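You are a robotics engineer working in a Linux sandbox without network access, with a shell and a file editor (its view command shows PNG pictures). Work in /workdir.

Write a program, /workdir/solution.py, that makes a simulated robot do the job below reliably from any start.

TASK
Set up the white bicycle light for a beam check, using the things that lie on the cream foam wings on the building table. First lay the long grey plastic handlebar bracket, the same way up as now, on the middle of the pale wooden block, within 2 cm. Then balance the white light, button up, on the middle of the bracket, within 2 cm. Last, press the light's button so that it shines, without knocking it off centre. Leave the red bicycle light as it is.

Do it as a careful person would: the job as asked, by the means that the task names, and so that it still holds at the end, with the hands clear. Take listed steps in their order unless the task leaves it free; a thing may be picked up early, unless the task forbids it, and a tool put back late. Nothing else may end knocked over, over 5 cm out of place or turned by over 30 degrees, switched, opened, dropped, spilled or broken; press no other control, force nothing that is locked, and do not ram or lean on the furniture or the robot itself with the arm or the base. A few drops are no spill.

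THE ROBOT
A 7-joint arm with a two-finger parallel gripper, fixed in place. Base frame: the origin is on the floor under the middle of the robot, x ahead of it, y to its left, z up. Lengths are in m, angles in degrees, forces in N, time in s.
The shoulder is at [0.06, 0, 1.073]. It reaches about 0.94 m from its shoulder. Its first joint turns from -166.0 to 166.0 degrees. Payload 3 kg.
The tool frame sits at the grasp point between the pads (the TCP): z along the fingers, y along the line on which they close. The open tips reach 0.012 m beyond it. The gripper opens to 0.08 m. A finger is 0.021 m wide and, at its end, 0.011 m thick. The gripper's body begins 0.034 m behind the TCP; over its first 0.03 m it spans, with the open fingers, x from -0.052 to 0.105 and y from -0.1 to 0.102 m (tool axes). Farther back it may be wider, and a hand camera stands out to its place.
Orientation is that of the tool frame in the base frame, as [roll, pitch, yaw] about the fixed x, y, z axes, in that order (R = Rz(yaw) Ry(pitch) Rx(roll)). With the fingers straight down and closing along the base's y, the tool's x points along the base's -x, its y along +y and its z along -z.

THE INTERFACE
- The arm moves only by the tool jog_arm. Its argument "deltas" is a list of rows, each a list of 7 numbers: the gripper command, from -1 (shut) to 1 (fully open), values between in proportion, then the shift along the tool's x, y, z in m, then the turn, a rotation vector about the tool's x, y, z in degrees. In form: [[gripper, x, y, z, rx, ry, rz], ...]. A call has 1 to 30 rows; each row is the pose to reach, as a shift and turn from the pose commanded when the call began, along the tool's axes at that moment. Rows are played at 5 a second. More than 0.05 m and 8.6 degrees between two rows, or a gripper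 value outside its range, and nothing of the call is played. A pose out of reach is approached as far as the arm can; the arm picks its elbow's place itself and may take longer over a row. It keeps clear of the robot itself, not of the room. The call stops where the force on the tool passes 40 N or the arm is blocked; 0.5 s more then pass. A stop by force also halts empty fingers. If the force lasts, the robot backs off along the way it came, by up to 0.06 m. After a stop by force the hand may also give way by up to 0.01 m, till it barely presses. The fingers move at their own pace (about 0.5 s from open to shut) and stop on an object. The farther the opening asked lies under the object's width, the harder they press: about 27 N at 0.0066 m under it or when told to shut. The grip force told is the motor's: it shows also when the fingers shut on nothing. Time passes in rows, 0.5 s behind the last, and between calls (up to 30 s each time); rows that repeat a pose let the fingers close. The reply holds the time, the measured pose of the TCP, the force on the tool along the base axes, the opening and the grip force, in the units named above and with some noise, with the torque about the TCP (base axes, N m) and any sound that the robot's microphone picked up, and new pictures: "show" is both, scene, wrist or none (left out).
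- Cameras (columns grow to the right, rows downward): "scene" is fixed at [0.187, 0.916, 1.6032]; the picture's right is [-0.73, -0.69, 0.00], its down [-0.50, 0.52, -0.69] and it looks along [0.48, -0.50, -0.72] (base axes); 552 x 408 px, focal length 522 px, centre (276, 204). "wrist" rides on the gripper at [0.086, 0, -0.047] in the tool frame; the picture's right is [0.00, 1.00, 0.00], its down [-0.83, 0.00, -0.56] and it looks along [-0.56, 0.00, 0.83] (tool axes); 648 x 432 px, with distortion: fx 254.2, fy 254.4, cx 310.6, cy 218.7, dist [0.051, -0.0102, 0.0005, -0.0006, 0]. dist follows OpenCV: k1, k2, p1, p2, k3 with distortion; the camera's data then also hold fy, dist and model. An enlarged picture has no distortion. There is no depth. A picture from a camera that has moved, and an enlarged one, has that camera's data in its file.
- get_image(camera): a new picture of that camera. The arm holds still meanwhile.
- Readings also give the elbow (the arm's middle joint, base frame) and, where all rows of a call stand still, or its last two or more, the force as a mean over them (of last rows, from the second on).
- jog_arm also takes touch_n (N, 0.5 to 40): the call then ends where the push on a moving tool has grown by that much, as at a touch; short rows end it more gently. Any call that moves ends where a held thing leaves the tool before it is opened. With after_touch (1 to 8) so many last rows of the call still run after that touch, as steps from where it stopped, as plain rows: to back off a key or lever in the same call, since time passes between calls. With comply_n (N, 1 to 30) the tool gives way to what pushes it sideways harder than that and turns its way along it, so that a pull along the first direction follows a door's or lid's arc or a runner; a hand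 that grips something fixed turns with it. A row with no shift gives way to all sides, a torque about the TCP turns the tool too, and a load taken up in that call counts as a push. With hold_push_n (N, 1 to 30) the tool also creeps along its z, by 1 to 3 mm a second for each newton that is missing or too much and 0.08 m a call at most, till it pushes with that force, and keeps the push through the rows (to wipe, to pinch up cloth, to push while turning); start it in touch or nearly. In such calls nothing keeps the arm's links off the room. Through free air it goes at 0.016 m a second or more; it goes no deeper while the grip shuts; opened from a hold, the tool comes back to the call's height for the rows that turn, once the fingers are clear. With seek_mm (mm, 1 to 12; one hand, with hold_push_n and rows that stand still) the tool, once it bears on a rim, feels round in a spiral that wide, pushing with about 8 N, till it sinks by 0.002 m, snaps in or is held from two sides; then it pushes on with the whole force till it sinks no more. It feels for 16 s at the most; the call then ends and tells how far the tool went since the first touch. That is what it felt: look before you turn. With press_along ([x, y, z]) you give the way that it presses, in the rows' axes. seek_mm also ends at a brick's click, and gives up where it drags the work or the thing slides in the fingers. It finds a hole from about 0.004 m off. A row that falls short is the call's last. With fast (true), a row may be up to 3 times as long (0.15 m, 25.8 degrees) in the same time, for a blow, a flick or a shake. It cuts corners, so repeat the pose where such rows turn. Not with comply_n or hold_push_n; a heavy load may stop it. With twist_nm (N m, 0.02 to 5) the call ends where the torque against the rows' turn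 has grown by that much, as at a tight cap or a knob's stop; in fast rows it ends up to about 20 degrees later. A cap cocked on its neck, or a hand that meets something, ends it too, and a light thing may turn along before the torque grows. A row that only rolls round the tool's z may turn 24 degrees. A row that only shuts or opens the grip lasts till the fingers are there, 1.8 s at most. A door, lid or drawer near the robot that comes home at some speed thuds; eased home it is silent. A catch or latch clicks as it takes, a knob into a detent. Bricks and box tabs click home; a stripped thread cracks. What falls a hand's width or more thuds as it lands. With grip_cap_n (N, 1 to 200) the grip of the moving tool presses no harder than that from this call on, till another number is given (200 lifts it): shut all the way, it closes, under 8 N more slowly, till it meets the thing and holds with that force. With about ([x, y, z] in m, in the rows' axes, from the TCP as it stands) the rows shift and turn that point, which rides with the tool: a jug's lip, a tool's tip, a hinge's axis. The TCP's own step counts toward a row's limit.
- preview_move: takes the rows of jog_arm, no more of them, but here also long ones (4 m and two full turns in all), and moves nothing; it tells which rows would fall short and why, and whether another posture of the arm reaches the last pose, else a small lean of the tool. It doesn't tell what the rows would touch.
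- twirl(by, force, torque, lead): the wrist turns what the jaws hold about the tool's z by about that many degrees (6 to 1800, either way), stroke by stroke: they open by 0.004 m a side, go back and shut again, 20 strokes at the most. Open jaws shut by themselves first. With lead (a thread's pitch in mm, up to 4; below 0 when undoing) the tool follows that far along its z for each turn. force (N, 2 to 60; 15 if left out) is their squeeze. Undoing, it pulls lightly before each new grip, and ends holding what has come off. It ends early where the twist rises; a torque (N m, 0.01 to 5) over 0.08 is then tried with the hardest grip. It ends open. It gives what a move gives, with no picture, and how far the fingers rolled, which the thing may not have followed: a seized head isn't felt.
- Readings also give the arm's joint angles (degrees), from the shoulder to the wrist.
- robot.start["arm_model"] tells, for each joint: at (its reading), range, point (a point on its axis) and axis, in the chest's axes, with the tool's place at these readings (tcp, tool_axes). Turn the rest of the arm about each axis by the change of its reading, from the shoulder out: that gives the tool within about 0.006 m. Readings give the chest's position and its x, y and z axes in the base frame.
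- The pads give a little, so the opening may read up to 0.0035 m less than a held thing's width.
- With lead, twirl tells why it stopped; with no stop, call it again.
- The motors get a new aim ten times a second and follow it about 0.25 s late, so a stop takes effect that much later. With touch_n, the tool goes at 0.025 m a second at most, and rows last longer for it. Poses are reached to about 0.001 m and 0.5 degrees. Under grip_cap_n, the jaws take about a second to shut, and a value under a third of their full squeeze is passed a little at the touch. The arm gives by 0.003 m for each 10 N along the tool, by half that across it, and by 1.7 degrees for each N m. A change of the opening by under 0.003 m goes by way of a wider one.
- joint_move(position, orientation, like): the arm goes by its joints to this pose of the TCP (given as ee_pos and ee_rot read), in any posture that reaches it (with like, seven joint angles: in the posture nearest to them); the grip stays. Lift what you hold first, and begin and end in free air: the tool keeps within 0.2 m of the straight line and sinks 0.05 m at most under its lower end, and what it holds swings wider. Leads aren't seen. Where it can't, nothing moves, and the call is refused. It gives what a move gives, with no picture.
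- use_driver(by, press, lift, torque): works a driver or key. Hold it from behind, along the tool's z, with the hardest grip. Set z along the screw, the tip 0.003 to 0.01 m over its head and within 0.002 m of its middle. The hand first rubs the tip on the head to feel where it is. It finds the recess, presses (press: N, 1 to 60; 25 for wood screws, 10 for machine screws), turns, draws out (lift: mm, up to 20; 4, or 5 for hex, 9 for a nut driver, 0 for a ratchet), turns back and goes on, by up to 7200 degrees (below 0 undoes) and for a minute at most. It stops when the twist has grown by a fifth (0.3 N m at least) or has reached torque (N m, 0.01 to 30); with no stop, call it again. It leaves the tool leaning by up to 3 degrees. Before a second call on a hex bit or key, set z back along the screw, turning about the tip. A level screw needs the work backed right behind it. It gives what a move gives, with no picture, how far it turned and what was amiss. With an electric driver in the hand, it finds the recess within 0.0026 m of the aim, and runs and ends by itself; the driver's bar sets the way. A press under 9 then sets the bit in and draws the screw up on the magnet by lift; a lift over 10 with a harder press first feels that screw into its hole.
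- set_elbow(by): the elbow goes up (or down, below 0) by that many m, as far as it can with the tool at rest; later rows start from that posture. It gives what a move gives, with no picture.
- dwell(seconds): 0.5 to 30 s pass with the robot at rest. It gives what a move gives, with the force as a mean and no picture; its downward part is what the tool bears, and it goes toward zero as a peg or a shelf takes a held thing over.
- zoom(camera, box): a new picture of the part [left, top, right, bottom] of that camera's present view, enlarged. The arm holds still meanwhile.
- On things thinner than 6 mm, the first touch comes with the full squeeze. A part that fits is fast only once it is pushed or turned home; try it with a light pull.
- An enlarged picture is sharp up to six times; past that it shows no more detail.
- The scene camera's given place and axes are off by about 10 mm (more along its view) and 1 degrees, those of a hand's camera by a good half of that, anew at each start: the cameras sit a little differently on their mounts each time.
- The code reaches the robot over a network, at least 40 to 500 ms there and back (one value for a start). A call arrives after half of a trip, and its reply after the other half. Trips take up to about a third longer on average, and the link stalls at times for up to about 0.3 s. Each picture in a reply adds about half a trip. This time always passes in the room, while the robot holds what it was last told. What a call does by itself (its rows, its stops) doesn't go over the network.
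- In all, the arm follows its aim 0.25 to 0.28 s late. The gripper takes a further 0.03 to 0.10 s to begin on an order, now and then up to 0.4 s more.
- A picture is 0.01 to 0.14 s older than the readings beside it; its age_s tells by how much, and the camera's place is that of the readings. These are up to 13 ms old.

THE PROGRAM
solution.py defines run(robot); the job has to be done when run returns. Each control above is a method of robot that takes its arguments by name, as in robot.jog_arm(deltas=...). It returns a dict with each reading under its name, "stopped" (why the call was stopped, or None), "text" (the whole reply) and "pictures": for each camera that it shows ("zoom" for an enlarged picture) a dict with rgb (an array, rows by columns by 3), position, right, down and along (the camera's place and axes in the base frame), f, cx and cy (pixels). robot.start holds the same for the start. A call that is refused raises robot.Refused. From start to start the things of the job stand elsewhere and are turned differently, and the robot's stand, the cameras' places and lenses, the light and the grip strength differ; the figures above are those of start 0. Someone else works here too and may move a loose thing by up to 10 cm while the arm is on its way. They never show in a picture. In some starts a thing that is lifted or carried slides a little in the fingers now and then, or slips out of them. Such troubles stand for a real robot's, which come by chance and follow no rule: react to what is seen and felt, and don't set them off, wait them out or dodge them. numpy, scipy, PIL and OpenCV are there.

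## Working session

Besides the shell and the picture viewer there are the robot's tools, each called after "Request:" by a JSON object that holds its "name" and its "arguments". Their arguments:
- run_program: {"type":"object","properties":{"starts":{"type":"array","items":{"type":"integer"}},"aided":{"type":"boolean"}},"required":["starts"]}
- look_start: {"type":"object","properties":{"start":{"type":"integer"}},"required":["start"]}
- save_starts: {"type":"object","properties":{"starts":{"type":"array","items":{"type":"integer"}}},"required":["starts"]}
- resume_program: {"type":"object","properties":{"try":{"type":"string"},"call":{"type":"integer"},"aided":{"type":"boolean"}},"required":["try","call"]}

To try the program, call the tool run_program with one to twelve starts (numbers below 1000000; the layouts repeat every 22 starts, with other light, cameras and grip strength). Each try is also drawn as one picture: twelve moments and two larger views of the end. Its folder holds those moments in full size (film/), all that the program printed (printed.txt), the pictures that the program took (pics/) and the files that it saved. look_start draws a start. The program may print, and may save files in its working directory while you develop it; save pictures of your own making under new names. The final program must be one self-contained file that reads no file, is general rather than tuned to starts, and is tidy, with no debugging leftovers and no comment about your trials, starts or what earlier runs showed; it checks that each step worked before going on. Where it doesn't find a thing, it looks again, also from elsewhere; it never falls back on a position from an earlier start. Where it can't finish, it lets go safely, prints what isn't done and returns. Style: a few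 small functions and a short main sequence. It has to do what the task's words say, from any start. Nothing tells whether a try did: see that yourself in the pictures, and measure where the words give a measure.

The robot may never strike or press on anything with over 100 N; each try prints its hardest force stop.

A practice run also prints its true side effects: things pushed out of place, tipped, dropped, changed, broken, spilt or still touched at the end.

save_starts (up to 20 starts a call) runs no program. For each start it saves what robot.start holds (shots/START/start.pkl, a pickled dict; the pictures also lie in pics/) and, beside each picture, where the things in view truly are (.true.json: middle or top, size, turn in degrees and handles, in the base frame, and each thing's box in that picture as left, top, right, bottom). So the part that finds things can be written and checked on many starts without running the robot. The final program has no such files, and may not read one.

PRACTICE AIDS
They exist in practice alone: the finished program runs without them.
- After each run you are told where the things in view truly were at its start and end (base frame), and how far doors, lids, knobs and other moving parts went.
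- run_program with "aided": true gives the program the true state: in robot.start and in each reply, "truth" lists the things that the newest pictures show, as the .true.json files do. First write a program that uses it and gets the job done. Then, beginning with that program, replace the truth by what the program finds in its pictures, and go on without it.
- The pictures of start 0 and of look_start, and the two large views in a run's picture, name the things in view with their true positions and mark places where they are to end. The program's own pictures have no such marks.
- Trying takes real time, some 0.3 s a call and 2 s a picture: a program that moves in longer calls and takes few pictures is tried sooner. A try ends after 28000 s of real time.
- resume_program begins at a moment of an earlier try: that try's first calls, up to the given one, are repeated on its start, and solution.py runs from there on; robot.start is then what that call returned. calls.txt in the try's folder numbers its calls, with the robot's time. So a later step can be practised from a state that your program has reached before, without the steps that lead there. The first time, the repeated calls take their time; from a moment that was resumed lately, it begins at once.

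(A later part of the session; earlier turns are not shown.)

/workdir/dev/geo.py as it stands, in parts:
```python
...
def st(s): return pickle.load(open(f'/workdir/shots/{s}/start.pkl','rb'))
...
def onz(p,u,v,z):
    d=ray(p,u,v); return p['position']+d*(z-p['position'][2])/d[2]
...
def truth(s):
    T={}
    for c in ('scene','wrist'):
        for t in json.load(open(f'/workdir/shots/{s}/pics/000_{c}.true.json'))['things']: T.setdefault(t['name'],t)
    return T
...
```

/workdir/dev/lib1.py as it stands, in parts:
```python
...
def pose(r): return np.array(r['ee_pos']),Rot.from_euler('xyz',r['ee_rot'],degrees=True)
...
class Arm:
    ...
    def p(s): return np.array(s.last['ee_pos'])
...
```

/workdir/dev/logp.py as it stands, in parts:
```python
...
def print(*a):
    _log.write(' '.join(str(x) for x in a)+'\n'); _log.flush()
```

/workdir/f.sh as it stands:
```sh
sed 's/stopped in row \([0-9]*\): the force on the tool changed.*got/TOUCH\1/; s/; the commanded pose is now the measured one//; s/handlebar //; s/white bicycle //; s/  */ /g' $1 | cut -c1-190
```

Request:
{"name": "run_program", "arguments": {"starts": [5], "aided": true}}

```text
start 5: the program ran to its end; ended at 100 s after 56 calls; force stops 0; side effects: none; picture: runs/007_start5/film.png
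truly, at the start (base frame, m): handlebar bracket middle [0.491, 0.633, 0.903], turned -90.0 degrees; spruce block middle [0.64, 0.41, 0.9], turned 0.0 degrees; white bicycle light middle [0.523, 0.338, 0.902], turned 97.0 degrees; white light button middle [0.522, 0.342, 0.912], slid to -0.0 (shut 0.0, open 0.001); white battery pack middle [0.344, 0.49, 0.904], turned -88.0 degrees; red battery lead middle [0.259, 0.484, 0.893], turned to -0.6 degrees (shut -70.0, open 70.0); black battery lead middle [0.263, 0.479, 0.892], turned to -0.4 degrees (shut -70.0, open 70.0); balance lead middle [0.227, 0.485, 0.9], turned to -0.9 degrees (shut -80.0, open 80.0); foam wing middle [0.289, 0.432, 0.884], turned -90.0 degrees; blue battery pack middle [0.293, 0.329, 0.915], turned -96.0 degrees; blue battery pack middle [0.303, 0.607, 0.914], turned -94.0 degrees; black battery lead middle [0.208, 0.475, 0.89], turned to 0.0 degrees (shut -80.0, open 80.0); red battery lead middle [0.198, 0.493, 0.89], turned to 0.0 degrees (shut -80.0, open 80.0); black battery lead middle [0.172, 0.439, 0.903], turned to 0.0 degrees (shut -80.0, open 80.0); fibreboard building board middle [0.372, 0.555, 0.874], turned -90.0 degrees; balance lead middle [0.15, 0.482, 0.914], turned to -0.0 degrees (shut -80.0, open 80.0)
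truly, at the end (base frame, m): handlebar bracket middle [0.491, 0.633, 0.903], turned -90.0 degrees; spruce block middle [0.641, 0.411, 0.899], turned 0.0 degrees; rubber strap middle [0.52, 0.392, 0.894], turned to 0.2 degrees (shut -85.0, open 85.0); rubber strap middle [0.727, 0.631, 0.896], turned to 0.2 degrees (shut -85.0, open 85.0); red light button middle [0.675, 0.651, 0.91], slid to -0.0 (shut 0.0, open 0.001); red bicycle light middle [0.672, 0.65, 0.9], turned 0.0 degrees; foam wing middle [0.289, 0.432, 0.884], turned -90.0 degrees; white battery pack middle [0.344, 0.49, 0.904], turned -88.0 degrees; blue battery pack middle [0.293, 0.331, 0.915], turned -95.0 degrees; fibreboard building board middle [0.373, 0.555, 0.874], turned -90.0 degrees; blue battery pack middle [0.303, 0.607, 0.914], turned -94.0 degrees; foam wing middle [0.285, 0.688, 0.883], turned -90.0 degrees; balance lead middle [0.227, 0.485, 0.899], turned to -1.9 degrees (shut -80.0, open 80.0); red battery lead middle [0.214, 0.346, 0.899], turned to -0.6 degrees (shut -70.0, open 70.0); black battery lead middle [0.208, 0.475, 0.89], turned to 0.0 degrees (shut -80.0, open 80.0); balance lead middle [0.202, 0.325, 0.91], turned to -0.7 degrees (shut -80.0, open 80.0)
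truly, parts that move: white light button slides from 0 (shut) to 1 (open) mm: -0 at the start, -0 to -0 on the way, -0 at the end; red battery lead turns from -70 (shut) to 70 (open) degrees: -0.6 at the start, -1 to -0.6 on the way, -1 at the end; black battery lead turns from -70 (shut) to 70 (open) degrees: -0.4 at the start, -0.5 to -0.4 on the way, -0.5 at the end; balance lead turns from -80 (shut) to 80 (open) degrees: -0.9 at the start, -1.9 to -0.9 on the way, -1.9 at the end; black battery lead turns from -80 (shut) to 80 (open) degrees: 0 at the start, 0 to 0 on the way, 0 at the end; red battery lead turns from -80 (shut) to 80 (open) degrees: 0 at the start, 0 to 0 on the way, 0 at the end; black battery lead turns from -80 (shut) to 80 (open) degrees: 0 at the start, 0 to 0 on the way, 0 at the end; balance lead turns from -80 (shut) to 80 (open) degrees: -0 at the start, -0 to -0 on the way, -0 at the end
```

```bash
cd /workdir; grep -E '^(BODY|BOX|TIP)' $(ls -d runs/*/ | tail -1)log.txt
```

```text
BODY 0 [0.4051 0.3282 0.9129] body above tcp 0.0231 [-0.02, 0.03, 0.02]
BODY 10 [0.4046 0.3215 0.9135] body above tcp 0.0225 [0.02, 0.04, 0.03]
BODY 20 [0.4046 0.3142 0.9167] body above tcp 0.0193 [0.02, 0.1, -0.02]
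BODY 30 [0.4062 0.3079 0.923 ] body above tcp 0.0130 [0.03, 0.04, 0.01]
BODY 40 [0.4063 0.305  0.9292] body above tcp 0.0068 [0.03, 0.09, 0.0]
BODY -10 [0.403  0.3354 0.9138] body above tcp 0.0222 [-0.04, 0.06, 0.0]
BODY -20 [0.4042 0.3427 0.9178] body above tcp 0.0182 [0.01, 0.01, 0.04]
BOX 10 [0.3848 0.3291 0.9063] above tcp 0.0297 [0.0, 0.02, 0.02]
BOX 20 [0.3859 0.3293 0.9149] above tcp 0.0211 [-0.04, 0.01, 0.0]
BOX 30 [0.3851 0.3293 0.9237] above tcp 0.0123 [0.01, 0.03, -0.01]
BOX 40 [0.3856 0.3282 0.9355] above tcp 0.0005 [-0.02, 0.01, 0.02]
TIP 0 [0.641  0.4107 0.9222] drop 0.0131 model 0.0120
TIP 10 [0.639  0.4101 0.9235] drop 0.0144 model 0.0134
TIP 20 [0.6404 0.4086 0.9249] drop 0.0158 model 0.0144
TIP 30 [0.6392 0.4099 0.9258] drop 0.0167 model 0.0149
TIP 40 [0.6406 0.4127 0.9256] drop 0.0165 model 0.0150
```

```bash
cd /workdir; cat > dev/t.py <<'E'
from geo import *
o=[]
for s in range(40):
    S=st(s); p=S['pictures']['scene']; a=onz(p,p['cx'],p['cy'],.89); T=truth(s); b=lambda c:np.degrees(np.arctan2(c[1],c[0]-.06))
    o.append([b(T[n]['centre'])-b(a) for n in ('handlebar bracket','spruce block','white bicycle light')]+[np.hypot(a[0]-.06,a[1]),S['chest position'][2],S['pictures']['wrist']['f'],S['pictures']['wrist']['rgb'].shape[0],S['pictures']['wrist']['rgb'].shape[1]])
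o=np.array(o); print(o.min(0).round(3),o.max(0).round(3))
for s in range(8):
    S=st(s); p=S['pictures']['wrist']; from lib1 import pose; P,R=pose(S); print(R.inv().apply(p['position']-P).round(4),R.inv().apply(p['along']).round(3),p['cx'],p['cy'],p.get('dist'))
E
cd dev; python3 t.py
```

```text
[-8.8230e+00 -3.1316e+01 -3.2883e+01  4.5700e-01  1.0730e+00  2.5420e+02
  4.3200e+02  6.4800e+02] [ 32.748   8.823  13.989   0.97    1.073 254.2   432.    648.   ]
[ 0.0846  0.0004 -0.0474] [-0.562 -0.001  0.827] 310.6 218.7 [ 0.051  -0.0102  0.0005 -0.0006  0.    ]
[ 0.0854 -0.0012 -0.0468] [-0.562 -0.001  0.827] 310.6 218.7 [ 0.051  -0.0102  0.0005 -0.0006  0.    ]
[ 0.0852  0.001  -0.0468] [-0.563  0.001  0.827] 310.6 218.7 [ 0.051  -0.0102  0.0005 -0.0006  0.    ]
[ 0.0867  0.0007 -0.047 ] [-0.564  0.001  0.826] 310.6 218.7 [ 0.051  -0.0102  0.0005 -0.0006  0.    ]
[ 0.0856 -0.0011 -0.0473] [-0.563  0.     0.827] 310.6 218.7 [ 0.051  -0.0102  0.0005 -0.0006  0.    ]
[ 0.085  -0.0009 -0.0444] [-0.563  0.     0.826] 310.6 218.7 [ 0.051  -0.0102  0.0005 -0.0006  0.    ]
[ 0.0874  0.0003 -0.0471] [-0.561  0.001  0.828] 310.6 218.7 [ 0.051  -0.0102  0.0005 -0.0006  0.    ]
[ 0.0857  0.0012 -0.0468] [-0.562 -0.     0.827] 310.6 218.7 [ 0.051  -0.0102  0.0005 -0.0006  0.    ]
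```

```bash
cd /workdir; cat > dev/a_head.py <<'E'
"""Lay the bracket on the wooden block, balance the white light on it and switch the light on."""
from collections import namedtuple
from itertools import combinations, product

import cv2
import numpy as np
from scipy.optimize import least_squares
from scipy.spatial.transform import Rotation

UP = np.array([0.0, 0.0, 1.0])
SHOULDER = np.array([0.06, 0.0, 1.073])
CAMERA = np.array([0.086, 0.0, -0.047])   # hand camera in the tool frame
WING_Z = 0.89                             # rough height of the wings; true heights are measured
TRAVEL_Z = 1.0                            # the hand passes over everything on the wings here

# A Spot is the middle of a thing's top face and the heading of its length, in degrees.
Spot = namedtuple("Spot", "pos yaw")
# A Grip is a hand pose, the width gripped, and how far the thing's middle lies ahead of the TCP.
Grip = namedtuple("Grip", "pos az lean width ahead")


class Unfinished(Exception):
    """The job cannot go on."""

E
cat > dev/b_motion.py <<'E'

# ---------------------------------------------------------------- arm
# An attitude of the hand is (az, lean): the heading of its camera side, and how far the fingers
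# point that way from straight down. The fingers always close along a level line.

def heading(angle):
    return np.array([np.cos(np.radians(angle)), np.sin(np.radians(angle)), 0.0])


def bearing(pos):
    return np.degrees(np.arctan2(pos[1] - SHOULDER[1], pos[0] - SHOULDER[0]))


def radius(pos):
    return np.hypot(*(pos - SHOULDER)[:2])


def level_gap(a, b):
    return np.hypot(*(a - b)[:2])


def wrap(angle, low=-180.0):
    return (angle - low) % 360 + low


def attitude(az, lean):
    return Rotation.from_euler("xyz", [180, -lean, az], degrees=True)


def wrist_az(az, pos):
    """The turn of az that the last joint can take up at pos."""
    return wrap(az, bearing(pos) - 315)


def reachable(pos, az, lean):
    axis = attitude(az, lean).apply(UP)
    wrist = pos - 0.207 * axis - SHOULDER
    along = wrist @ axis
    stretch = np.hypot(along, np.linalg.norm(wrist - along * axis) - 0.088)
    return stretch < 0.7145 and -285 <= az - bearing(pos) <= 23


def tip_drop(lean):
    """How far the fingertips reach below the TCP."""
    return 0.013 * np.cos(np.radians(lean)) + 0.0105 * abs(np.sin(np.radians(lean)))


class Hand:
    """The robot's hand, moved in the base frame."""

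    def __init__(self, robot):
        self.robot, self.reply, self.opening = robot, robot.start, 0.08
        self.mount = np.zeros(6)   # error of the hand camera: shift and turn in its own axes

    @property
    def pos(self):
        return np.array(self.reply["ee_pos"])

    @property
    def az(self):
        rough = bearing(self.pos) - 180 - self.reply["joint angles"][6]
        return wrap(self.reply["ee_rot"][2], rough - 180)

    @property
    def lean(self):
        return -self.reply["ee_rot"][1]

    @property
    def width(self):
        return self.reply["grip_width"]

    def move(self, pos, az=None, lean=None, step=0.03, **options):
        """Go straight to a pose; True if nothing stopped the hand."""
        start = np.array([*self.pos, self.az, self.lean])
        goal = np.array([*pos, self.az if az is None else az, self.lean if lean is None else lean])
        span = goal - start
        count = int(max(np.linalg.norm(span[:3]) / step, np.hypot(*span[3:]) / 6.5)) + 1
        path = [*np.linspace(start, goal, count + 1)[1:], goal, goal]
        for first in range(0, len(path), 22):
            back = Rotation.from_euler("xyz", self.reply["ee_rot"], degrees=True).inv()
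            rows = [[self.opening / 0.04 - 1, *back.apply(pose[:3] - self.pos),
                     *(back * attitude(*pose[3:])).as_rotvec(degrees=True)]
                    for pose in path[first:first + 22]]
            self.reply = self.robot.jog_arm(deltas=np.array(rows).tolist(), **options)
            if self.reply["stopped"]:
                return False
        return True

    def feel(self, pos, force=4.0, step=0.005):
        """Go slowly to pos; True if the hand got there without touching anything."""
        return self.move(pos, step=step, touch_n=force)

    def open_to(self, opening):
        self.opening = opening
        self.reply = self.robot.jog_arm(deltas=[[opening / 0.04 - 1, 0, 0, 0, 0, 0, 0]] * 3)

    def travel(self, pos, az, lean, height=TRAVEL_Z):
        """Rise towards the robot, cross over the things and come down to pos from the same side."""
        height = max(height, pos[2])
        if self.pos[2] < height - 0.01 and not self.move(overhead(self.pos, height)):
            return False
        if height > pos[2] + 0.01 and not self.move(overhead(pos, height), az, lean):
            return False
        return self.move(pos, az, lean)


def overhead(pos, height):
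    """The point at this height over pos; drawn in far out, where reach ends and furniture stands."""
    inward = np.clip(radius(pos) - 0.72, 0, height - pos[2])
    return pos + UP * (height - pos[2]) - heading(bearing(pos)) * inward

E
cat > dev/d_job.py <<'E'

# ---------------------------------------------------------------- handling

def least_lean(pos, az):
    """The smallest lean at which the hand reaches pos and the air over it, or None."""
    leans = sorted(range(-16, 41, 2), key=abs)
    return next((lean for lean in leans if reachable(pos, az, lean)
                 and reachable(pos + UP * 0.03, az, lean)), None)


def hand_outline(grip):
    """Level points under the fingers, and under the low parts of the hand's body."""
    ahead, side, sine = heading(grip.az), heading(grip.az + 90), np.sin(np.radians(grip.lean))
    fingers = [(x, s * (grip.width / 2 + y))
               for x, y, s in product((-0.01, 0, 0.01), (0.012, 0.022), (-1, 1))]
    body = list(product(np.array([-0.025, 0, 0.025]) - 0.04 * sine,
                        (-0.1, -0.08, -0.06, -0.04, 0.04, 0.06, 0.08, 0.1)))
    if abs(grip.lean) > 12:
        body += product((-0.055, -0.07) if grip.lean > 0 else (0.1, 0.12), (-0.015, 0, 0.015))
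    return [grip.pos + np.array(points) @ [ahead, side] for points in (fingers, body)]


def plan_grips(thing, spot, places, liked_lean, crowding):
    """The grips in reach, best first: clear of other things, square on, and leaning as liked."""
    ranked = []
    for (along, width, cost), turn, skew, lean in product(
            places, (0, 180), (0, -7, 7, -14, 14, -20, 20), range(-15, 40, 5)):
        pos = spot.pos + heading(spot.yaw) * along + UP * (tip_drop(lean) + 0.002 - thing.height)
        az = wrist_az(spot.yaw + turn + skew, pos)
        if not (reachable(pos, az, lean) and reachable(pos + UP * 0.03, az, lean)):
            continue
        grip = Grip(pos, az, lean, width, along if turn else -along)
        fingers, body = hand_outline(grip)
        overreach = max(0, radius(pos + attitude(az, lean).apply([0.11, 0, -0.065])) - 0.85)
        cost += 6 * crowding(fingers) + (12 + abs(lean) / 3) * crowding(body) + 30 * overreach
        cost += (skew / 16) ** 2 + max(0, liked_lean - lean) / 8 + abs(lean) / 40
        ranked.append((cost, grip))
    return [grip for _, grip in sorted(ranked, key=lambda entry: entry[0])]


def take(hand, thing, spot, grip):
    """Close the fingers on the thing; False if it has moved, is out of reach or is not held."""
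    hand.open_to(grip.width + 0.022)
    hand.travel(overhead(grip.pos, grip.pos[2] + 0.05), grip.az, grip.lean)
    if not still_there(hand, thing, spot):
        return False
    if hand.feel(grip.pos + UP * 0.028, step=0.02):
        hand.feel(grip.pos)
    if np.linalg.norm(hand.pos - grip.pos) < 0.006:
        hand.open_to(0)
        if abs(hand.width - grip.width) < 0.005:
            return True
    let_go(hand, grip.width)
    return False


def let_go(hand, width):
    hand.open_to(width + 0.018)
    hand.move(hand.pos + UP * 0.03, step=0.015)


def lower(hand, pos, slack):
    """Lower the held thing until it rests, with the TCP no more than slack over pos."""
    for force in (2.5, 3.5, 5.0):
        touched = not hand.feel(pos - UP * 0.008, force, step=0.004)
        if hand.width < 0.01 or not touched:
            return False
        if hand.pos[2] < pos[2] + slack:
            return True
    return False


def plan_release(grip, target, headings):
    """Hand pose that puts the held thing's middle on target, leaning as nearly as it was gripped."""
    poses = []
    for az, lean in product(headings, range(-15, 41)):
        pos = target - heading(az) * grip.ahead + UP * (tip_drop(grip.lean) + 0.002)
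        az = wrist_az(az, pos)
        if reachable(pos, az, lean) and reachable(pos + UP * 0.06, az, lean):
            poses.append((abs(lean - grip.lean) + abs(az - bearing(pos)) / 100, pos, az, lean))
    if not poses:
        raise Unfinished("the place for it is out of reach")
    return min(poses, key=lambda entry: entry[0])[1:]


def put(hand, thing, grip, base, base_spot):
    """Carry the held thing to the middle of base and set it down; False if it was lost."""
    for _ in range(4):
        headings = [base_spot.yaw, base_spot.yaw + 180] if base is BRACKET else [bearing(base_spot.pos) - 5]
        pos, az, lean = plan_release(grip, base_spot.pos, headings)
        if not hand.travel(pos + UP * thing.hang, az, lean, pos[2] + thing.hang) and hand.width < 0.01:
            return False
        if still_there(hand, base, base_spot):
            tilt = np.radians(abs(lean - grip.lean))
            if lower(hand, pos, 0.008 + thing.length / 2 * np.sin(tilt)):
                let_go(hand, grip.width)
                return True
        if hand.width < 0.01:
            return False
        base_spot = find(hand, base, base_spot)
    raise Unfinished(f"the {thing.name} could not be set down on the {base.name}")


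def draw_in(hand, thing, spot, crowding):
    """Pull a thing that lies at the edge of reach nearer by one of its ends."""
    grips = plan_grips(thing, spot, thing.ends, 0, crowding)
    if not grips:
        raise Unfinished(f"the {thing.name} is out of reach")
    grip = grips[0]
    if take(hand, thing, spot, grip):
        pull = np.clip(radius(spot.pos) - 0.84, 0.04, 0.09)
        start = hand.pos
        hand.move(start + UP * 0.008 - heading(bearing(start)) * pull, bearing(start) + 8, step=0.012)
        hand.feel(hand.pos - UP * 0.012, 2.5, step=0.003)
        let_go(hand, grip.width)


def stack(hand, thing, base, known):
    """Put the thing on the middle of base and see that it lies there."""
    for attempt in range(8):
        known[base] = base_spot = find(hand, base, known.get(base))
        known[thing] = spot = find(hand, thing, known.get(thing))
        gap, rise = level_gap(spot.pos, base_spot.pos), spot.pos[2] - base_spot.pos[2]
        if gap < (0.008 if attempt < 4 else 0.016) and abs(rise - thing.height) < 0.008:
            return
        crowding = crowding_map(hand, thing, spot)
        liked = least_lean(base_spot.pos + UP * 0.045, bearing(base_spot.pos)) or 0
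        grips = plan_grips(thing, spot, thing.grips, liked, crowding)
        if not grips or (thing.ends and grips[0].lean > 30):
            draw_in(hand, thing, spot, crowding)
        elif take(hand, thing, spot, grips[0]) and put(hand, thing, grips[0], base, base_spot):
            known[thing] = Spot(base_spot.pos + UP * thing.height, 0)
    raise Unfinished(f"the {thing.name} does not lie on the middle of the {base.name}")


def press(hand, spot):
    button = spot.pos + heading(spot.yaw) * 0.003 + UP * 0.002
    poses = []
    for turn in (180, 0):
        az = wrist_az(spot.yaw + turn, button)
        lean = least_lean(button + UP * 0.016, az)
        if lean is not None:
            poses.append((abs(lean) + turn * -0.05, az, lean))
    _, az, lean = min(poses)
    a = np.radians(lean)
    pos = button + UP * tip_drop(lean) - heading(az) * (0.012 * np.sin(a) - 0.009 * np.cos(a) * np.clip(lean / 8, -1, 1))
    hand.open_to(0)
    hand.travel(pos + UP * 0.04, az, lean)
    peek(hand, 'before')
    hand.move(pos + UP * 0.01)
    hand.feel(pos - UP * 0.006, 5, step=0.002)
    print('CLICK', 'click' in hand.reply['text'])
    hand.move(pos + UP * 0.04)
    peek(hand, 'after')


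def run(robot):
    hand = Hand(robot)
    try:
        known = survey(hand)
        stack(hand, BRACKET, BLOCK, known)
        stack(hand, LIGHT, BRACKET, known)
        press(hand, known[LIGHT])
        find(hand, LIGHT, known[LIGHT])
    except Unfinished as reason:
        print('NOT DONE', reason)
E
cat > dev/c_truth.py <<'E'

import pickle
Thing = namedtuple("Thing", "name length height hang grips ends")
BLOCK = Thing("spruce block", 0.16, 0.018, 0, (), ())
BRACKET = Thing("handlebar bracket", 0.085, 0.022, 0.045, ((0.007, 0.028, 0), (-0.0245, 0.036, 1.5)), ((0.036, 0.032, 0), (-0.0245, 0.036, 0)))
LIGHT = Thing("white bicycle light", 0.05, 0.017, 0.068, ((0, 0.03, 0), (-0.007, 0.03, 0.5), (0.007, 0.03, 0.5)), ())
T = {}; DATA = []
def peek(hand, tag, camera='wrist'):
    r = hand.robot.get_image(camera=camera)
    for x in r['truth']: T[x['name']] = x
    DATA.append(dict(tag=tag, pic=r['pictures'][camera], truth=r['truth'], ee_pos=r['ee_pos'], ee_rot=r['ee_rot'], width=r['grip_width']))
    pickle.dump(DATA, open('data.pkl', 'wb'))
    return {x['name']: x for x in r['truth']}
def true_spot(thing):
    t = T[thing.name]; print('   TRUE', thing.name, t['centre'], t['yaw'], t['tilt'])
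    return Spot(np.array(t['centre']) + UP * thing.height / 2, t['yaw'])
def aim_camera(hand, eye, az, lean):
    hand.travel(eye - attitude(az, lean).apply(CAMERA), az, lean)
def survey(hand):
    sc = hand.robot.start['pictures']['scene']
    for x in hand.robot.start['truth']: T[x['name']] = x
    aim = bearing(sc['position'] + sc['along'] * (WING_Z - sc['position'][2]) / sc['along'][2])
    for swing, turn, lean in ((-18, -75, 20), (0, -25, 44), (18, 12, 38)):
        aim_camera(hand, SHOULDER + heading(aim + swing) * 0.62 + UP * 0.13, aim + swing + turn, lean)
        peek(hand, 'survey')
    return {t: true_spot(t) for t in (BLOCK, BRACKET, LIGHT)}
def find(hand, thing, guess):
    for _ in range(3):
        b = bearing(guess.pos)
        eye = SHOULDER + heading(b) * min(radius(guess.pos) - 0.015, 0.885); eye[2] = guess.pos[2] + (0.2 if thing is BLOCK else 0.16)
        aim_camera(hand, eye, b, 34); peek(hand, 'over ' + thing.name)
        spot = true_spot(thing)
        if level_gap(spot.pos, guess.pos) < 0.03: return spot
        guess = spot
    return spot
def still_there(hand, thing, spot):
    peek(hand, 'check ' + thing.name)
    return level_gap(true_spot(thing).pos, spot.pos) < 0.004
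def crowding_map(hand, thing, spot):
    boxes = [x for d in DATA[:3] for x in d['truth'] if 'battery pack' in x['name']] + [T[n] for n in ('red bicycle light', 'handlebar bracket') if n in T and n != thing.name]
    def crowding(P):
        hit = np.zeros(len(P), bool)
        for x in boxes:
            d = P - x['centre']; hit |= (abs(d @ heading(x['yaw'])) < x['size'][0] / 2 + .003) & (abs(d @ heading(x['yaw'] + 90)) < x['size'][1] / 2 + .003)
        return hit.mean()
    return crowding
E
cat > dev/z_log.py <<'E'

_log = open('log.txt', 'w')
def print(*a):
    _log.write(' '.join(str(x) for x in a) + '\n'); _log.flush()
_move, _open = Hand.move, Hand.open_to
def move(s, pos, az=None, lean=None, step=0.03, **o):
    ok = _move(s, pos, az, lean, step, **o); r = s.reply
    print('%5.1f' % r['clock'], 'feel' if o else 'go', np.round(pos, 3), 'az', round(s.az), 'lean', round(s.lean), 'err', np.round((s.pos - pos) * 1e3).astype(int), 'w', r['grip_width'], np.round(r['joint angles']).astype(int)[[0, 2, 3, 6]], (r['stopped'] or '')[:60], r.get('heard', ''))
    return ok
def open_to(s, w):
    _open(s, w); print('open', round(w, 3), s.width, s.reply['grip_force'])
Hand.move, Hand.open_to = move, open_to
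E
cat dev/a_head.py dev/b_motion.py dev/c_truth.py dev/d_job.py dev/z_log.py > solution.py; python3 -c "
import ast;ast.parse(open('solution.py').read())"
```

```text
(no output)
```

Request:
{"name": "run_program", "arguments": {"starts": [12,17,8,7], "aided": true}}

```text
start 12: the program crashed; ended at 8 s after 4 calls; force stops 0; side effects: none; picture: runs/008_start12/film.png
truly, at the start (base frame, m): handlebar bracket middle [0.602, 0.751, 0.897], turned -90.0 degrees; spruce block middle [0.789, 0.417, 0.899], turned 179.0 degrees; white bicycle light middle [0.338, 0.427, 0.897], turned -37.0 degrees; white light button middle [0.34, 0.426, 0.907], slid to -0.0 (shut 0.0, open 0.001); blue battery pack middle [0.343, 0.329, 0.915], turned -96.0 degrees; rubber strap middle [0.379, 0.391, 0.894], turned to 0.2 degrees (shut -85.0, open 85.0); balance lead middle [0.252, 0.324, 0.911], turned to -0.1 degrees (shut -80.0, open 80.0); foam wing middle [0.339, 0.432, 0.884], turned -90.0 degrees; red battery lead middle [0.264, 0.345, 0.9], turned to -0.5 degrees (shut -70.0, open 70.0); black battery lead middle [0.267, 0.331, 0.898], turned to -0.3 degrees (shut -70.0, open 70.0); white battery pack middle [0.394, 0.489, 0.904], turned -88.0 degrees; red battery lead middle [0.199, 0.364, 0.925], turned to -0.0 degrees (shut -80.0, open 80.0); black battery lead middle [0.229, 0.366, 0.902], turned to 0.0 degrees (shut -80.0, open 80.0); black battery lead middle [0.313, 0.479, 0.892], turned to -0.4 degrees (shut -70.0, open 70.0); red battery lead middle [0.309, 0.484, 0.893], turned to -0.6 degrees (shut -70.0, open 70.0); balance lead middle [0.277, 0.485, 0.9], turned to -0.9 degrees (shut -80.0, open 80.0)
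truly, at the end (base frame, m): handlebar bracket middle [0.602, 0.751, 0.897], turned -90.0 degrees; spruce block middle [0.789, 0.417, 0.899], turned 179.0 degrees; white bicycle light middle [0.338, 0.427, 0.897], turned -37.0 degrees; white light button middle [0.34, 0.426, 0.907], slid to -0.0 (shut 0.0, open 0.001); white battery pack middle [0.394, 0.489, 0.904], turned -88.0 degrees; foam wing middle [0.339, 0.432, 0.884], turned -90.0 degrees; rubber strap middle [0.379, 0.391, 0.894], turned to 0.2 degrees (shut -85.0, open 85.0); blue battery pack middle [0.343, 0.329, 0.915], turned -96.0 degrees; black battery lead middle [0.313, 0.479, 0.892], turned to -0.4 degrees (shut -70.0, open 70.0); red battery lead middle [0.309, 0.484, 0.893], turned to -0.6 degrees (shut -70.0, open 70.0); blue battery pack middle [0.353, 0.607, 0.914], turned -94.0 degrees; fibreboard building board middle [0.423, 0.555, 0.874], turned -90.0 degrees; balance lead middle [0.277, 0.485, 0.9], turned to -0.9 degrees (shut -80.0, open 80.0); black battery lead middle [0.258, 0.475, 0.89], turned to 0.0 degrees (shut -80.0, open 80.0); red battery lead middle [0.264, 0.345, 0.9], turned to -0.5 degrees (shut -70.0, open 70.0); black battery lead middle [0.267, 0.331, 0.898], turned to -0.3 degrees (shut -70.0, open 70.0)
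truly, parts that move: white light button slides from 0 (shut) to 1 (open) mm: -0 at the start, -0 to -0 on the way, -0 at the end; rubber strap turns from -85 (shut) to 85 (open) degrees: 0.2 at the start, 0.2 to 0.2 on the way, 0.2 at the end; balance lead turns from -80 (shut) to 80 (open) degrees: -0.1 at the start, -0.1 to -0.1 on the way, -0.1 at the end; red battery lead turns from -70 (shut) to 70 (open) degrees: -0.5 at the start, -0.5 to -0.5 on the way, -0.5 at the end; black battery lead turns from -70 (shut) to 70 (open) degrees: -0.3 at the start, -0.3 to -0.3 on the way, -0.3 at the end; red battery lead turns from -80 (shut) to 80 (open) degrees: -0 at the start, -0 to -0 on the way, -0 at the end; black battery lead turns from -80 (shut) to 80 (open) degrees: 0 at the start, 0 to 0 on the way, 0 at the end; black battery lead turns from -70 (shut) to 70 (open) degrees: -0.4 at the start, -0.4 to -0.4 on the way, -0.4 at the end
Traceback (most recent call last):
  File "solution.py", line 341, in run
    known = survey(hand)
  File "solution.py", line 160, in survey
    peek(hand, 'survey')
    ~~~~^^^^^^^^^^^^^^^^
  File "solution.py", line 146, in peek
    DATA.append(dict(tag=tag, pic=r['pictures'][camera], truth=r['truth'], ee_pos=r['ee_pos'], ee_rot=r['ee_rot'], width=r['grip_width']))
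                                                                                  ~^^^^^^^^^^
KeyError: 'ee_pos'

start 17: the program crashed; ended at 5 s after 2 calls; force stops 0; side effects: none; picture: runs/008_start17/film.png
truly, at the start (base frame, m): handlebar bracket middle [0.434, 0.739, 0.9], turned -90.0 degrees; spruce block middle [0.782, 0.514, 0.897], turned -179.0 degrees; white bicycle light middle [0.467, 0.377, 0.903], turned 47.0 degrees; white light button middle [0.469, 0.38, 0.912], slid to -0.0 (shut 0.0, open 0.001); blue battery pack middle [0.293, 0.379, 0.915], turned -96.0 degrees; rubber strap middle [0.507, 0.414, 0.896], turned to 0.2 degrees (shut -85.0, open 85.0); foam wing middle [0.289, 0.482, 0.884], turned -90.0 degrees; balance lead middle [0.202, 0.374, 0.911], turned to -0.1 degrees (shut -80.0, open 80.0); white battery pack middle [0.344, 0.54, 0.904], turned -88.0 degrees; red battery lead middle [0.214, 0.395, 0.9], turned to -0.5 degrees (shut -70.0, open 70.0); black battery lead middle [0.179, 0.416, 0.902], turned to 0.0 degrees (shut -80.0, open 80.0); red battery lead middle [0.149, 0.414, 0.925], turned to -0.0 degrees (shut -80.0, open 80.0); red battery lead middle [0.169, 0.438, 0.894], turned to 0.0 degrees (shut -80.0, open 80.0); balance lead middle [0.227, 0.535, 0.9], turned to -0.9 degrees (shut -80.0, open 80.0); black battery lead middle [0.133, 0.407, 0.913], turned to -0.0 degrees (shut -80.0, open 80.0); black battery lead middle [0.172, 0.489, 0.903], turned to 0.0 degrees (shut -80.0, open 80.0)
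truly, at the end (base frame, m): handlebar bracket middle [0.434, 0.739, 0.9], turned -90.0 degrees; spruce block middle [0.782, 0.514, 0.897], turned -179.0 degrees; white bicycle light middle [0.467, 0.377, 0.903], turned 47.0 degrees; white light button middle [0.469, 0.38, 0.912], slid to -0.0 (shut 0.0, open 0.001); rubber strap middle [0.507, 0.414, 0.896], turned to 0.2 degrees (shut -85.0, open 85.0); foam wing middle [0.289, 0.482, 0.884], turned -90.0 degrees; blue battery pack middle [0.293, 0.379, 0.915], turned -96.0 degrees; white battery pack middle [0.344, 0.54, 0.904], turned -88.0 degrees
truly, parts that move: white light button slides from 0 (shut) to 1 (open) mm: -0 at the start, -0 to -0 on the way, -0 at the end; rubber strap turns from -85 (shut) to 85 (open) degrees: 0.2 at the start, 0.2 to 0.2 on the way, 0.2 at the end; balance lead turns from -80 (shut) to 80 (open) degrees: -0.1 at the start, -0.1 to -0.1 on the way, -0.1 at the end; red battery lead turns from -70 (shut) to 70 (open) degrees: -0.5 at the start, -0.5 to -0.5 on the way, -0.5 at the end; black battery lead turns from -80 (shut) to 80 (open) degrees: 0 at the start, 0 to 0 on the way, 0 at the end; red battery lead turns from -80 (shut) to 80 (open) degrees: -0 at the start, -0 to -0 on the way, -0 at the end; red battery lead turns from -80 (shut) to 80 (open) degrees: 0 at the start, 0 to 0 on the way, 0 at the end; balance lead turns from -80 (shut) to 80 (open) degrees: -0.9 at the start, -0.9 to -0.9 on the way, -0.9 at the end
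Traceback (most recent call last):
  File "solution.py", line 341, in run
    known = survey(hand)
  File "solution.py", line 160, in survey
    peek(hand, 'survey')
    ~~~~^^^^^^^^^^^^^^^^
  File "solution.py", line 146, in peek
    DATA.append(dict(tag=tag, pic=r['pictures'][camera], truth=r['truth'], ee_pos=r['ee_pos'], ee_rot=r['ee_rot'], width=r['grip_width']))
                                                                                  ~^^^^^^^^^^
KeyError: 'ee_pos'

start 8: the program crashed; ended at 4 s after 2 calls; force stops 0; side effects: none; picture: runs/008_start8/film.png
truly, at the start (base frame, m): handlebar bracket middle [0.97, 0.132, 0.898], turned -135.0 degrees; spruce block middle [0.808, -0.181, 0.9], turned -42.0 degrees; white bicycle light middle [0.71, -0.086, 0.9], turned 21.0 degrees; white light button middle [0.713, -0.085, 0.909], slid to -0.0 (shut 0.0, open 0.001); red battery lead middle [0.434, 0.152, 0.925], turned to -0.0 degrees (shut -80.0, open 80.0); red battery lead middle [0.384, 0.166, 0.922], turned to -0.3 degrees (shut -70.0, open 70.0); black battery lead middle [0.381, 0.157, 0.915], turned to -0.2 degrees (shut -70.0, open 70.0); balance lead middle [0.442, 0.087, 0.911], turned to -0.1 degrees (shut -80.0, open 80.0); black battery lead middle [0.417, 0.158, 0.913], turned to -0.0 degrees (shut -80.0, open 80.0); balance lead middle [0.389, 0.151, 0.905], turned to -0.1 degrees (shut -80.0, open 80.0); black battery lead middle [0.456, 0.132, 0.902], turned to 0.0 degrees (shut -80.0, open 80.0); black battery lead middle [0.458, 0.081, 0.898], turned to -0.3 degrees (shut -70.0, open 70.0); red battery lead middle [0.466, 0.093, 0.9], turned to -0.5 degrees (shut -70.0, open 70.0); red battery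 lead middle [0.465, 0.155, 0.894], turned to 0.0 degrees (shut -80.0, open 80.0); blue battery pack middle [0.511, 0.026, 0.915], turned -141.0 degrees; silver battery pack marked 5 middle [0.324, 0.222, 0.91], turned -137.0 degrees
truly, at the end (base frame, m): handlebar bracket middle [0.97, 0.132, 0.898], turned -135.0 degrees; spruce block middle [0.808, -0.181, 0.9], turned -42.0 degrees; white bicycle light middle [0.71, -0.086, 0.9], turned 21.0 degrees; white light button middle [0.713, -0.085, 0.909], slid to -0.0 (shut 0.0, open 0.001); rubber strap middle [0.762, -0.071, 0.892], turned to 0.2 degrees (shut -85.0, open 85.0); foam wing middle [0.58, 0.101, 0.884], turned -135.0 degrees; blue battery pack middle [0.511, 0.026, 0.915], turned -141.0 degrees; white battery pack middle [0.66, 0.103, 0.904], turned -133.0 degrees; black battery lead middle [0.595, 0.153, 0.892], turned to -0.4 degrees (shut -70.0, open 70.0); red battery lead middle [0.596, 0.16, 0.893], turned to -0.6 degrees (shut -70.0, open 70.0); red battery lead middle [0.466, 0.093, 0.9], turned to -0.5 degrees (shut -70.0, open 70.0); balance lead middle [0.442, 0.087, 0.911], turned to -0.1 degrees (shut -80.0, open 80.0); balance lead middle [0.574, 0.183, 0.9], turned to -0.9 degrees (shut -80.0, open 80.0); fibreboard building board middle [0.727, 0.129, 0.874], turned -135.0 degrees; blue battery pack middle [0.714, 0.215, 0.914], turned -139.0 degrees; black battery lead middle [0.456, 0.132, 0.902], turned to 0.0 degrees (shut -80.0, open 80.0)
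truly, parts that move: white light button slides from 0 (shut) to 1 (open) mm: -0 at the start, -0 to -0 on the way, -0 at the end; red battery lead turns from -80 (shut) to 80 (open) degrees: -0 at the start, -0 to -0 on the way, -0 at the end; red battery lead turns from -70 (shut) to 70 (open) degrees: -0.3 at the start, -0.3 to -0.3 on the way, -0.3 at the end; black battery lead turns from -70 (shut) to 70 (open) degrees: -0.2 at the start, -0.2 to -0.2 on the way, -0.2 at the end; balance lead turns from -80 (shut) to 80 (open) degrees: -0.1 at the start, -0.1 to -0.1 on the way, -0.1 at the end; black battery lead turns from -80 (shut) to 80 (open) degrees: -0 at the start, -0 to -0 on the way, -0 at the end; balance lead turns from -80 (shut) to 80 (open) degrees: -0.1 at the start, -0.1 to -0.1 on the way, -0.1 at the end; black battery lead turns from -80 (shut) to 80 (open) degrees: 0 at the start, 0 to 0 on the way, 0 at the end
Traceback (most recent call last):
  File "solution.py", line 341, in run
    known = survey(hand)
  File "solution.py", line 160, in survey
    peek(hand, 'survey')
    ~~~~^^^^^^^^^^^^^^^^
  File "solution.py", line 146, in peek
    DATA.append(dict(tag=tag, pic=r['pictures'][camera], truth=r['truth'], ee_pos=r['ee_pos'], ee_rot=r['ee_rot'], width=r['grip_width']))
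                                                                                  ~^^^^^^^^^^
KeyError: 'ee_pos'

start 7: the program crashed; ended at 5 s after 2 calls; force stops 0; side effects: none; picture: runs/008_start7/film.png
truly, at the start (base frame, m): handlebar bracket middle [0.493, 0.682, 0.9], turned -90.0 degrees; spruce block middle [0.807, 0.468, 0.897], turned 93.0 degrees; white bicycle light middle [0.522, 0.329, 0.903], turned 164.0 degrees; white light button middle [0.519, 0.331, 0.912], slid to -0.0 (shut 0.0, open 0.001); blue battery pack middle [0.393, 0.329, 0.915], turned -96.0 degrees; balance lead middle [0.302, 0.324, 0.911], turned to -0.1 degrees (shut -80.0, open 80.0); black battery lead middle [0.317, 0.331, 0.898], turned to -0.3 degrees (shut -70.0, open 70.0); rubber strap middle [0.471, 0.348, 0.896], turned to 0.2 degrees (shut -85.0, open 85.0); red battery lead middle [0.314, 0.345, 0.9], turned to -0.5 degrees (shut -70.0, open 70.0); black battery lead middle [0.279, 0.366, 0.902], turned to 0.0 degrees (shut -80.0, open 80.0)
truly, at the end (base frame, m): handlebar bracket middle [0.493, 0.682, 0.9], turned -90.0 degrees; spruce block middle [0.807, 0.468, 0.897], turned 93.0 degrees; white bicycle light middle [0.522, 0.329, 0.903], turned 164.0 degrees; white light button middle [0.519, 0.331, 0.912], slid to -0.0 (shut 0.0, open 0.001); rubber strap middle [0.471, 0.348, 0.896], turned to 0.2 degrees (shut -85.0, open 85.0); blue battery pack middle [0.393, 0.329, 0.915], turned -96.0 degrees; foam wing middle [0.389, 0.432, 0.884], turned -90.0 degrees
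truly, parts that move: white light button slides from 0 (shut) to 1 (open) mm: -0 at the start, -0 to -0 on the way, -0 at the end; balance lead turns from -80 (shut) to 80 (open) degrees: -0.1 at the start, -0.1 to -0.1 on the way, -0.1 at the end; black battery lead turns from -70 (shut) to 70 (open) degrees: -0.3 at the start, -0.3 to -0.3 on the way, -0.3 at the end; rubber strap turns from -85 (shut) to 85 (open) degrees: 0.2 at the start, 0.2 to 0.2 on the way, 0.2 at the end; red battery lead turns from -70 (shut) to 70 (open) degrees: -0.5 at the start, -0.5 to -0.5 on the way, -0.5 at the end; black battery lead turns from -80 (shut) to 80 (open) degrees: 0 at the start, 0 to 0 on the way, 0 at the end
Traceback (most recent call last):
  File "solution.py", line 341, in run
    known = survey(hand)
  File "solution.py", line 160, in survey
    peek(hand, 'survey')
    ~~~~^^^^^^^^^^^^^^^^
  File "solution.py", line 146, in peek
    DATA.append(dict(tag=tag, pic=r['pictures'][camera], truth=r['truth'], ee_pos=r['ee_pos'], ee_rot=r['ee_rot'], width=r['grip_width']))
                                                                                  ~^^^^^^^^^^
KeyError: 'ee_pos'
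```

```bash
cd /workdir; sed -i "s/ee_pos=r\['ee_pos'\], ee_rot=r\['ee_rot'\], width=r\['grip_width'\]/ee_pos=hand.pos, ee_rot=hand.reply['ee_rot'], width=hand.width/" dev/c_truth.py; echo 'cat dev/a_head.py dev/b_motion.py dev/c_truth.py dev/d_job.py dev/z_log.py > solution.py' > mk_aided.sh; sh mk_aided.sh
```

```text
(no output)
```

Request:
{"name": "run_program", "arguments": {"starts": [12], "aided": true}}

```text
start 12: the program crashed; ended at 29 s after 20 calls; force stops 0; side effects: none; picture: runs/009_start12/film.png
truly, at the start (base frame, m): handlebar bracket middle [0.602, 0.751, 0.897], turned -90.0 degrees; spruce block middle [0.789, 0.417, 0.899], turned 179.0 degrees; white bicycle light middle [0.338, 0.427, 0.897], turned -37.0 degrees; white light button middle [0.34, 0.426, 0.907], slid to -0.0 (shut 0.0, open 0.001); blue battery pack middle [0.343, 0.329, 0.915], turned -96.0 degrees; rubber strap middle [0.379, 0.391, 0.894], turned to 0.2 degrees (shut -85.0, open 85.0); balance lead middle [0.252, 0.324, 0.911], turned to -0.1 degrees (shut -80.0, open 80.0); foam wing middle [0.339, 0.432, 0.884], turned -90.0 degrees; red battery lead middle [0.264, 0.345, 0.9], turned to -0.5 degrees (shut -70.0, open 70.0); black battery lead middle [0.267, 0.331, 0.898], turned to -0.3 degrees (shut -70.0, open 70.0); white battery pack middle [0.394, 0.489, 0.904], turned -88.0 degrees; red battery lead middle [0.199, 0.364, 0.925], turned to -0.0 degrees (shut -80.0, open 80.0); black battery lead middle [0.229, 0.366, 0.902], turned to 0.0 degrees (shut -80.0, open 80.0); black battery lead middle [0.313, 0.479, 0.892], turned to -0.4 degrees (shut -70.0, open 70.0); red battery lead middle [0.309, 0.484, 0.893], turned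 to -0.6 degrees (shut -70.0, open 70.0); balance lead middle [0.277, 0.485, 0.9], turned to -0.9 degrees (shut -80.0, open 80.0)
truly, at the end (base frame, m): handlebar bracket middle [0.602, 0.751, 0.897], turned -90.0 degrees; spruce block middle [0.789, 0.417, 0.899], turned 179.0 degrees; white bicycle light middle [0.338, 0.427, 0.897], turned -37.0 degrees; red light button middle [0.725, 0.65, 0.91], slid to -0.0 (shut 0.0, open 0.001); red bicycle light middle [0.722, 0.65, 0.9], turned 0.0 degrees; rubber strap middle [0.777, 0.631, 0.896], turned to 0.2 degrees (shut -85.0, open 85.0); white battery pack middle [0.394, 0.489, 0.904], turned -88.0 degrees; foam wing middle [0.339, 0.432, 0.884], turned -90.0 degrees; rubber strap middle [0.379, 0.391, 0.894], turned to 0.2 degrees (shut -85.0, open 85.0); fibreboard building board middle [0.423, 0.555, 0.874], turned -90.0 degrees; foam wing middle [0.335, 0.688, 0.883], turned -90.0 degrees; blue battery pack middle [0.343, 0.329, 0.915], turned -96.0 degrees; thread spool middle [0.668, 0.872, 1.078], turned -43.0 degrees; metal servo middle [0.75, 0.875, 1.076], turned -78.0 degrees; terminal block middle [0.498, 0.865, 1.069], turned -22.0 degrees; propeller spinner middle [0.627, 0.909, 1.084], turned -90.0 degrees
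truly, parts that move: white light button slides from 0 (shut) to 1 (open) mm: -0 at the start, -0 to -0 on the way, -0 at the end; rubber strap turns from -85 (shut) to 85 (open) degrees: 0.2 at the start, 0.2 to 0.2 on the way, 0.2 at the end; balance lead turns from -80 (shut) to 80 (open) degrees: -0.1 at the start, -0.1 to -0.1 on the way, -0.1 at the end; red battery lead turns from -70 (shut) to 70 (open) degrees: -0.5 at the start, -0.5 to -0.5 on the way, -0.5 at the end; black battery lead turns from -70 (shut) to 70 (open) degrees: -0.3 at the start, -0.3 to -0.3 on the way, -0.3 at the end; red battery lead turns from -80 (shut) to 80 (open) degrees: -0 at the start, -0 to -0 on the way, -0 at the end; black battery lead turns from -80 (shut) to 80 (open) degrees: 0 at the start, 0 to 0 on the way, 0 at the end; black battery lead turns from -70 (shut) to 70 (open) degrees: -0.4 at the start, -0.4 to -0.4 on the way, -0.4 at the end
Traceback (most recent call last):
  File "solution.py", line 342, in run
    stack(hand, BRACKET, BLOCK, known)
    ~~~~~^^^^^^^^^^^^^^^^^^^^^^^^^^^^^
  File "solution.py", line 311, in stack
    draw_in(hand, thing, spot, crowding)
    ~~~~~~~^^^^^^^^^^^^^^^^^^^^^^^^^^^^^
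  File "solution.py", line 291, in draw_in
    if take(hand, thing, spot, grip):
       ~~~~^^^^^^^^^^^^^^^^^^^^^^^^^
  File "solution.py", line 229, in take
    hand.feel(grip.pos)
    ~~~~~~~~~^^^^^^^^^^
  File "solution.py", line 115, in feel
    return self.move(pos, step=step, touch_n=force)
           ~~~~~~~~~^^^^^^^^^^^^^^^^^^^^^^^^^^^^^^^
  File "solution.py", line 354, in move
    ok = _move(s, pos, az, lean, step, **o); r = s.reply
  File "solution.py", line 108, in move
    self.reply = self.robot.jog_arm(deltas=np.array(rows).tolist(), **options)
                 ~~~~~~~~~~~~~~~~~~^^^^^^^^^^^^^^^^^^^^^^^^^^^^^^^^^^^^^^^^^^^
Refused: row 1 steps farther than a row can; nothing moved
```

```bash
cd /workdir; ./f.sh $(ls -d runs/*/ | tail -1)log.txt | cut -c1-120
```

```text
 1.3 go [0.362 0.364 1.129] az -180 lean 0 err [ 0 0 -1] w 0.0799 [ 48 2 127 50] 
 7.7 go [0.477 0.44 1.129] az -35 lean 20 err [ 0 0 -1] w 0.0799 [ 49 4 102 -86] 
 11.4 go [0.359 0.513 1.109] az 34 lean 44 err [-1 -2 0] w 0.0799 [ 51 8 132 -110] 
 14.6 go [0.203 0.564 1.113] az 88 lean 38 err [0 1 3] w 0.0799 [ 92 -15 136 -210] 
 TRUE spruce block [0.789, 0.417, 0.899] 179.0 3
 TRUE bracket [0.602, 0.751, 0.897] -90.0 3
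 TRUE light [0.338, 0.427, 0.897] -37.0 3
 20.6 go [0.737 0.387 1.021] az 30 lean 34 err [ 3 1 -3] w 0.0799 [ 164 -120 89 -144] 
 TRUE spruce block [0.789, 0.417, 0.899] 179.0 3
 22.6 go [0.54 0.666 1. ] az 39 lean 34 err [ 124 -176 11] w 0.0799 [ 164 -90 90 -140] 
 23.5 go [0.552 0.681 0.981] az 39 lean 34 err [ 113 -191 30] w 0.0799 [ 164 -90 90 -140] 
 TRUE bracket [0.602, 0.751, 0.897] -90.0 3
open 0.054 0.0539 0.1
 26.2 go [0.544 0.639 1. ] az 39 lean 34 err [ 120 -148 11] w 0.0539 [ 164 -90 90 -140] 
 27.1 go [0.572 0.675 0.955] az 39 lean 34 err [ 92 -183 57] w 0.0539 [ 164 -90 90 -140] 
 TRUE bracket [0.602, 0.751, 0.897] -90.0 3
 28.3 feel [0.602 0.715 0.933] az 39 lean 34 err [ 62 -223 79] w 0.0539 [ 164 -90 90 -140] 
```

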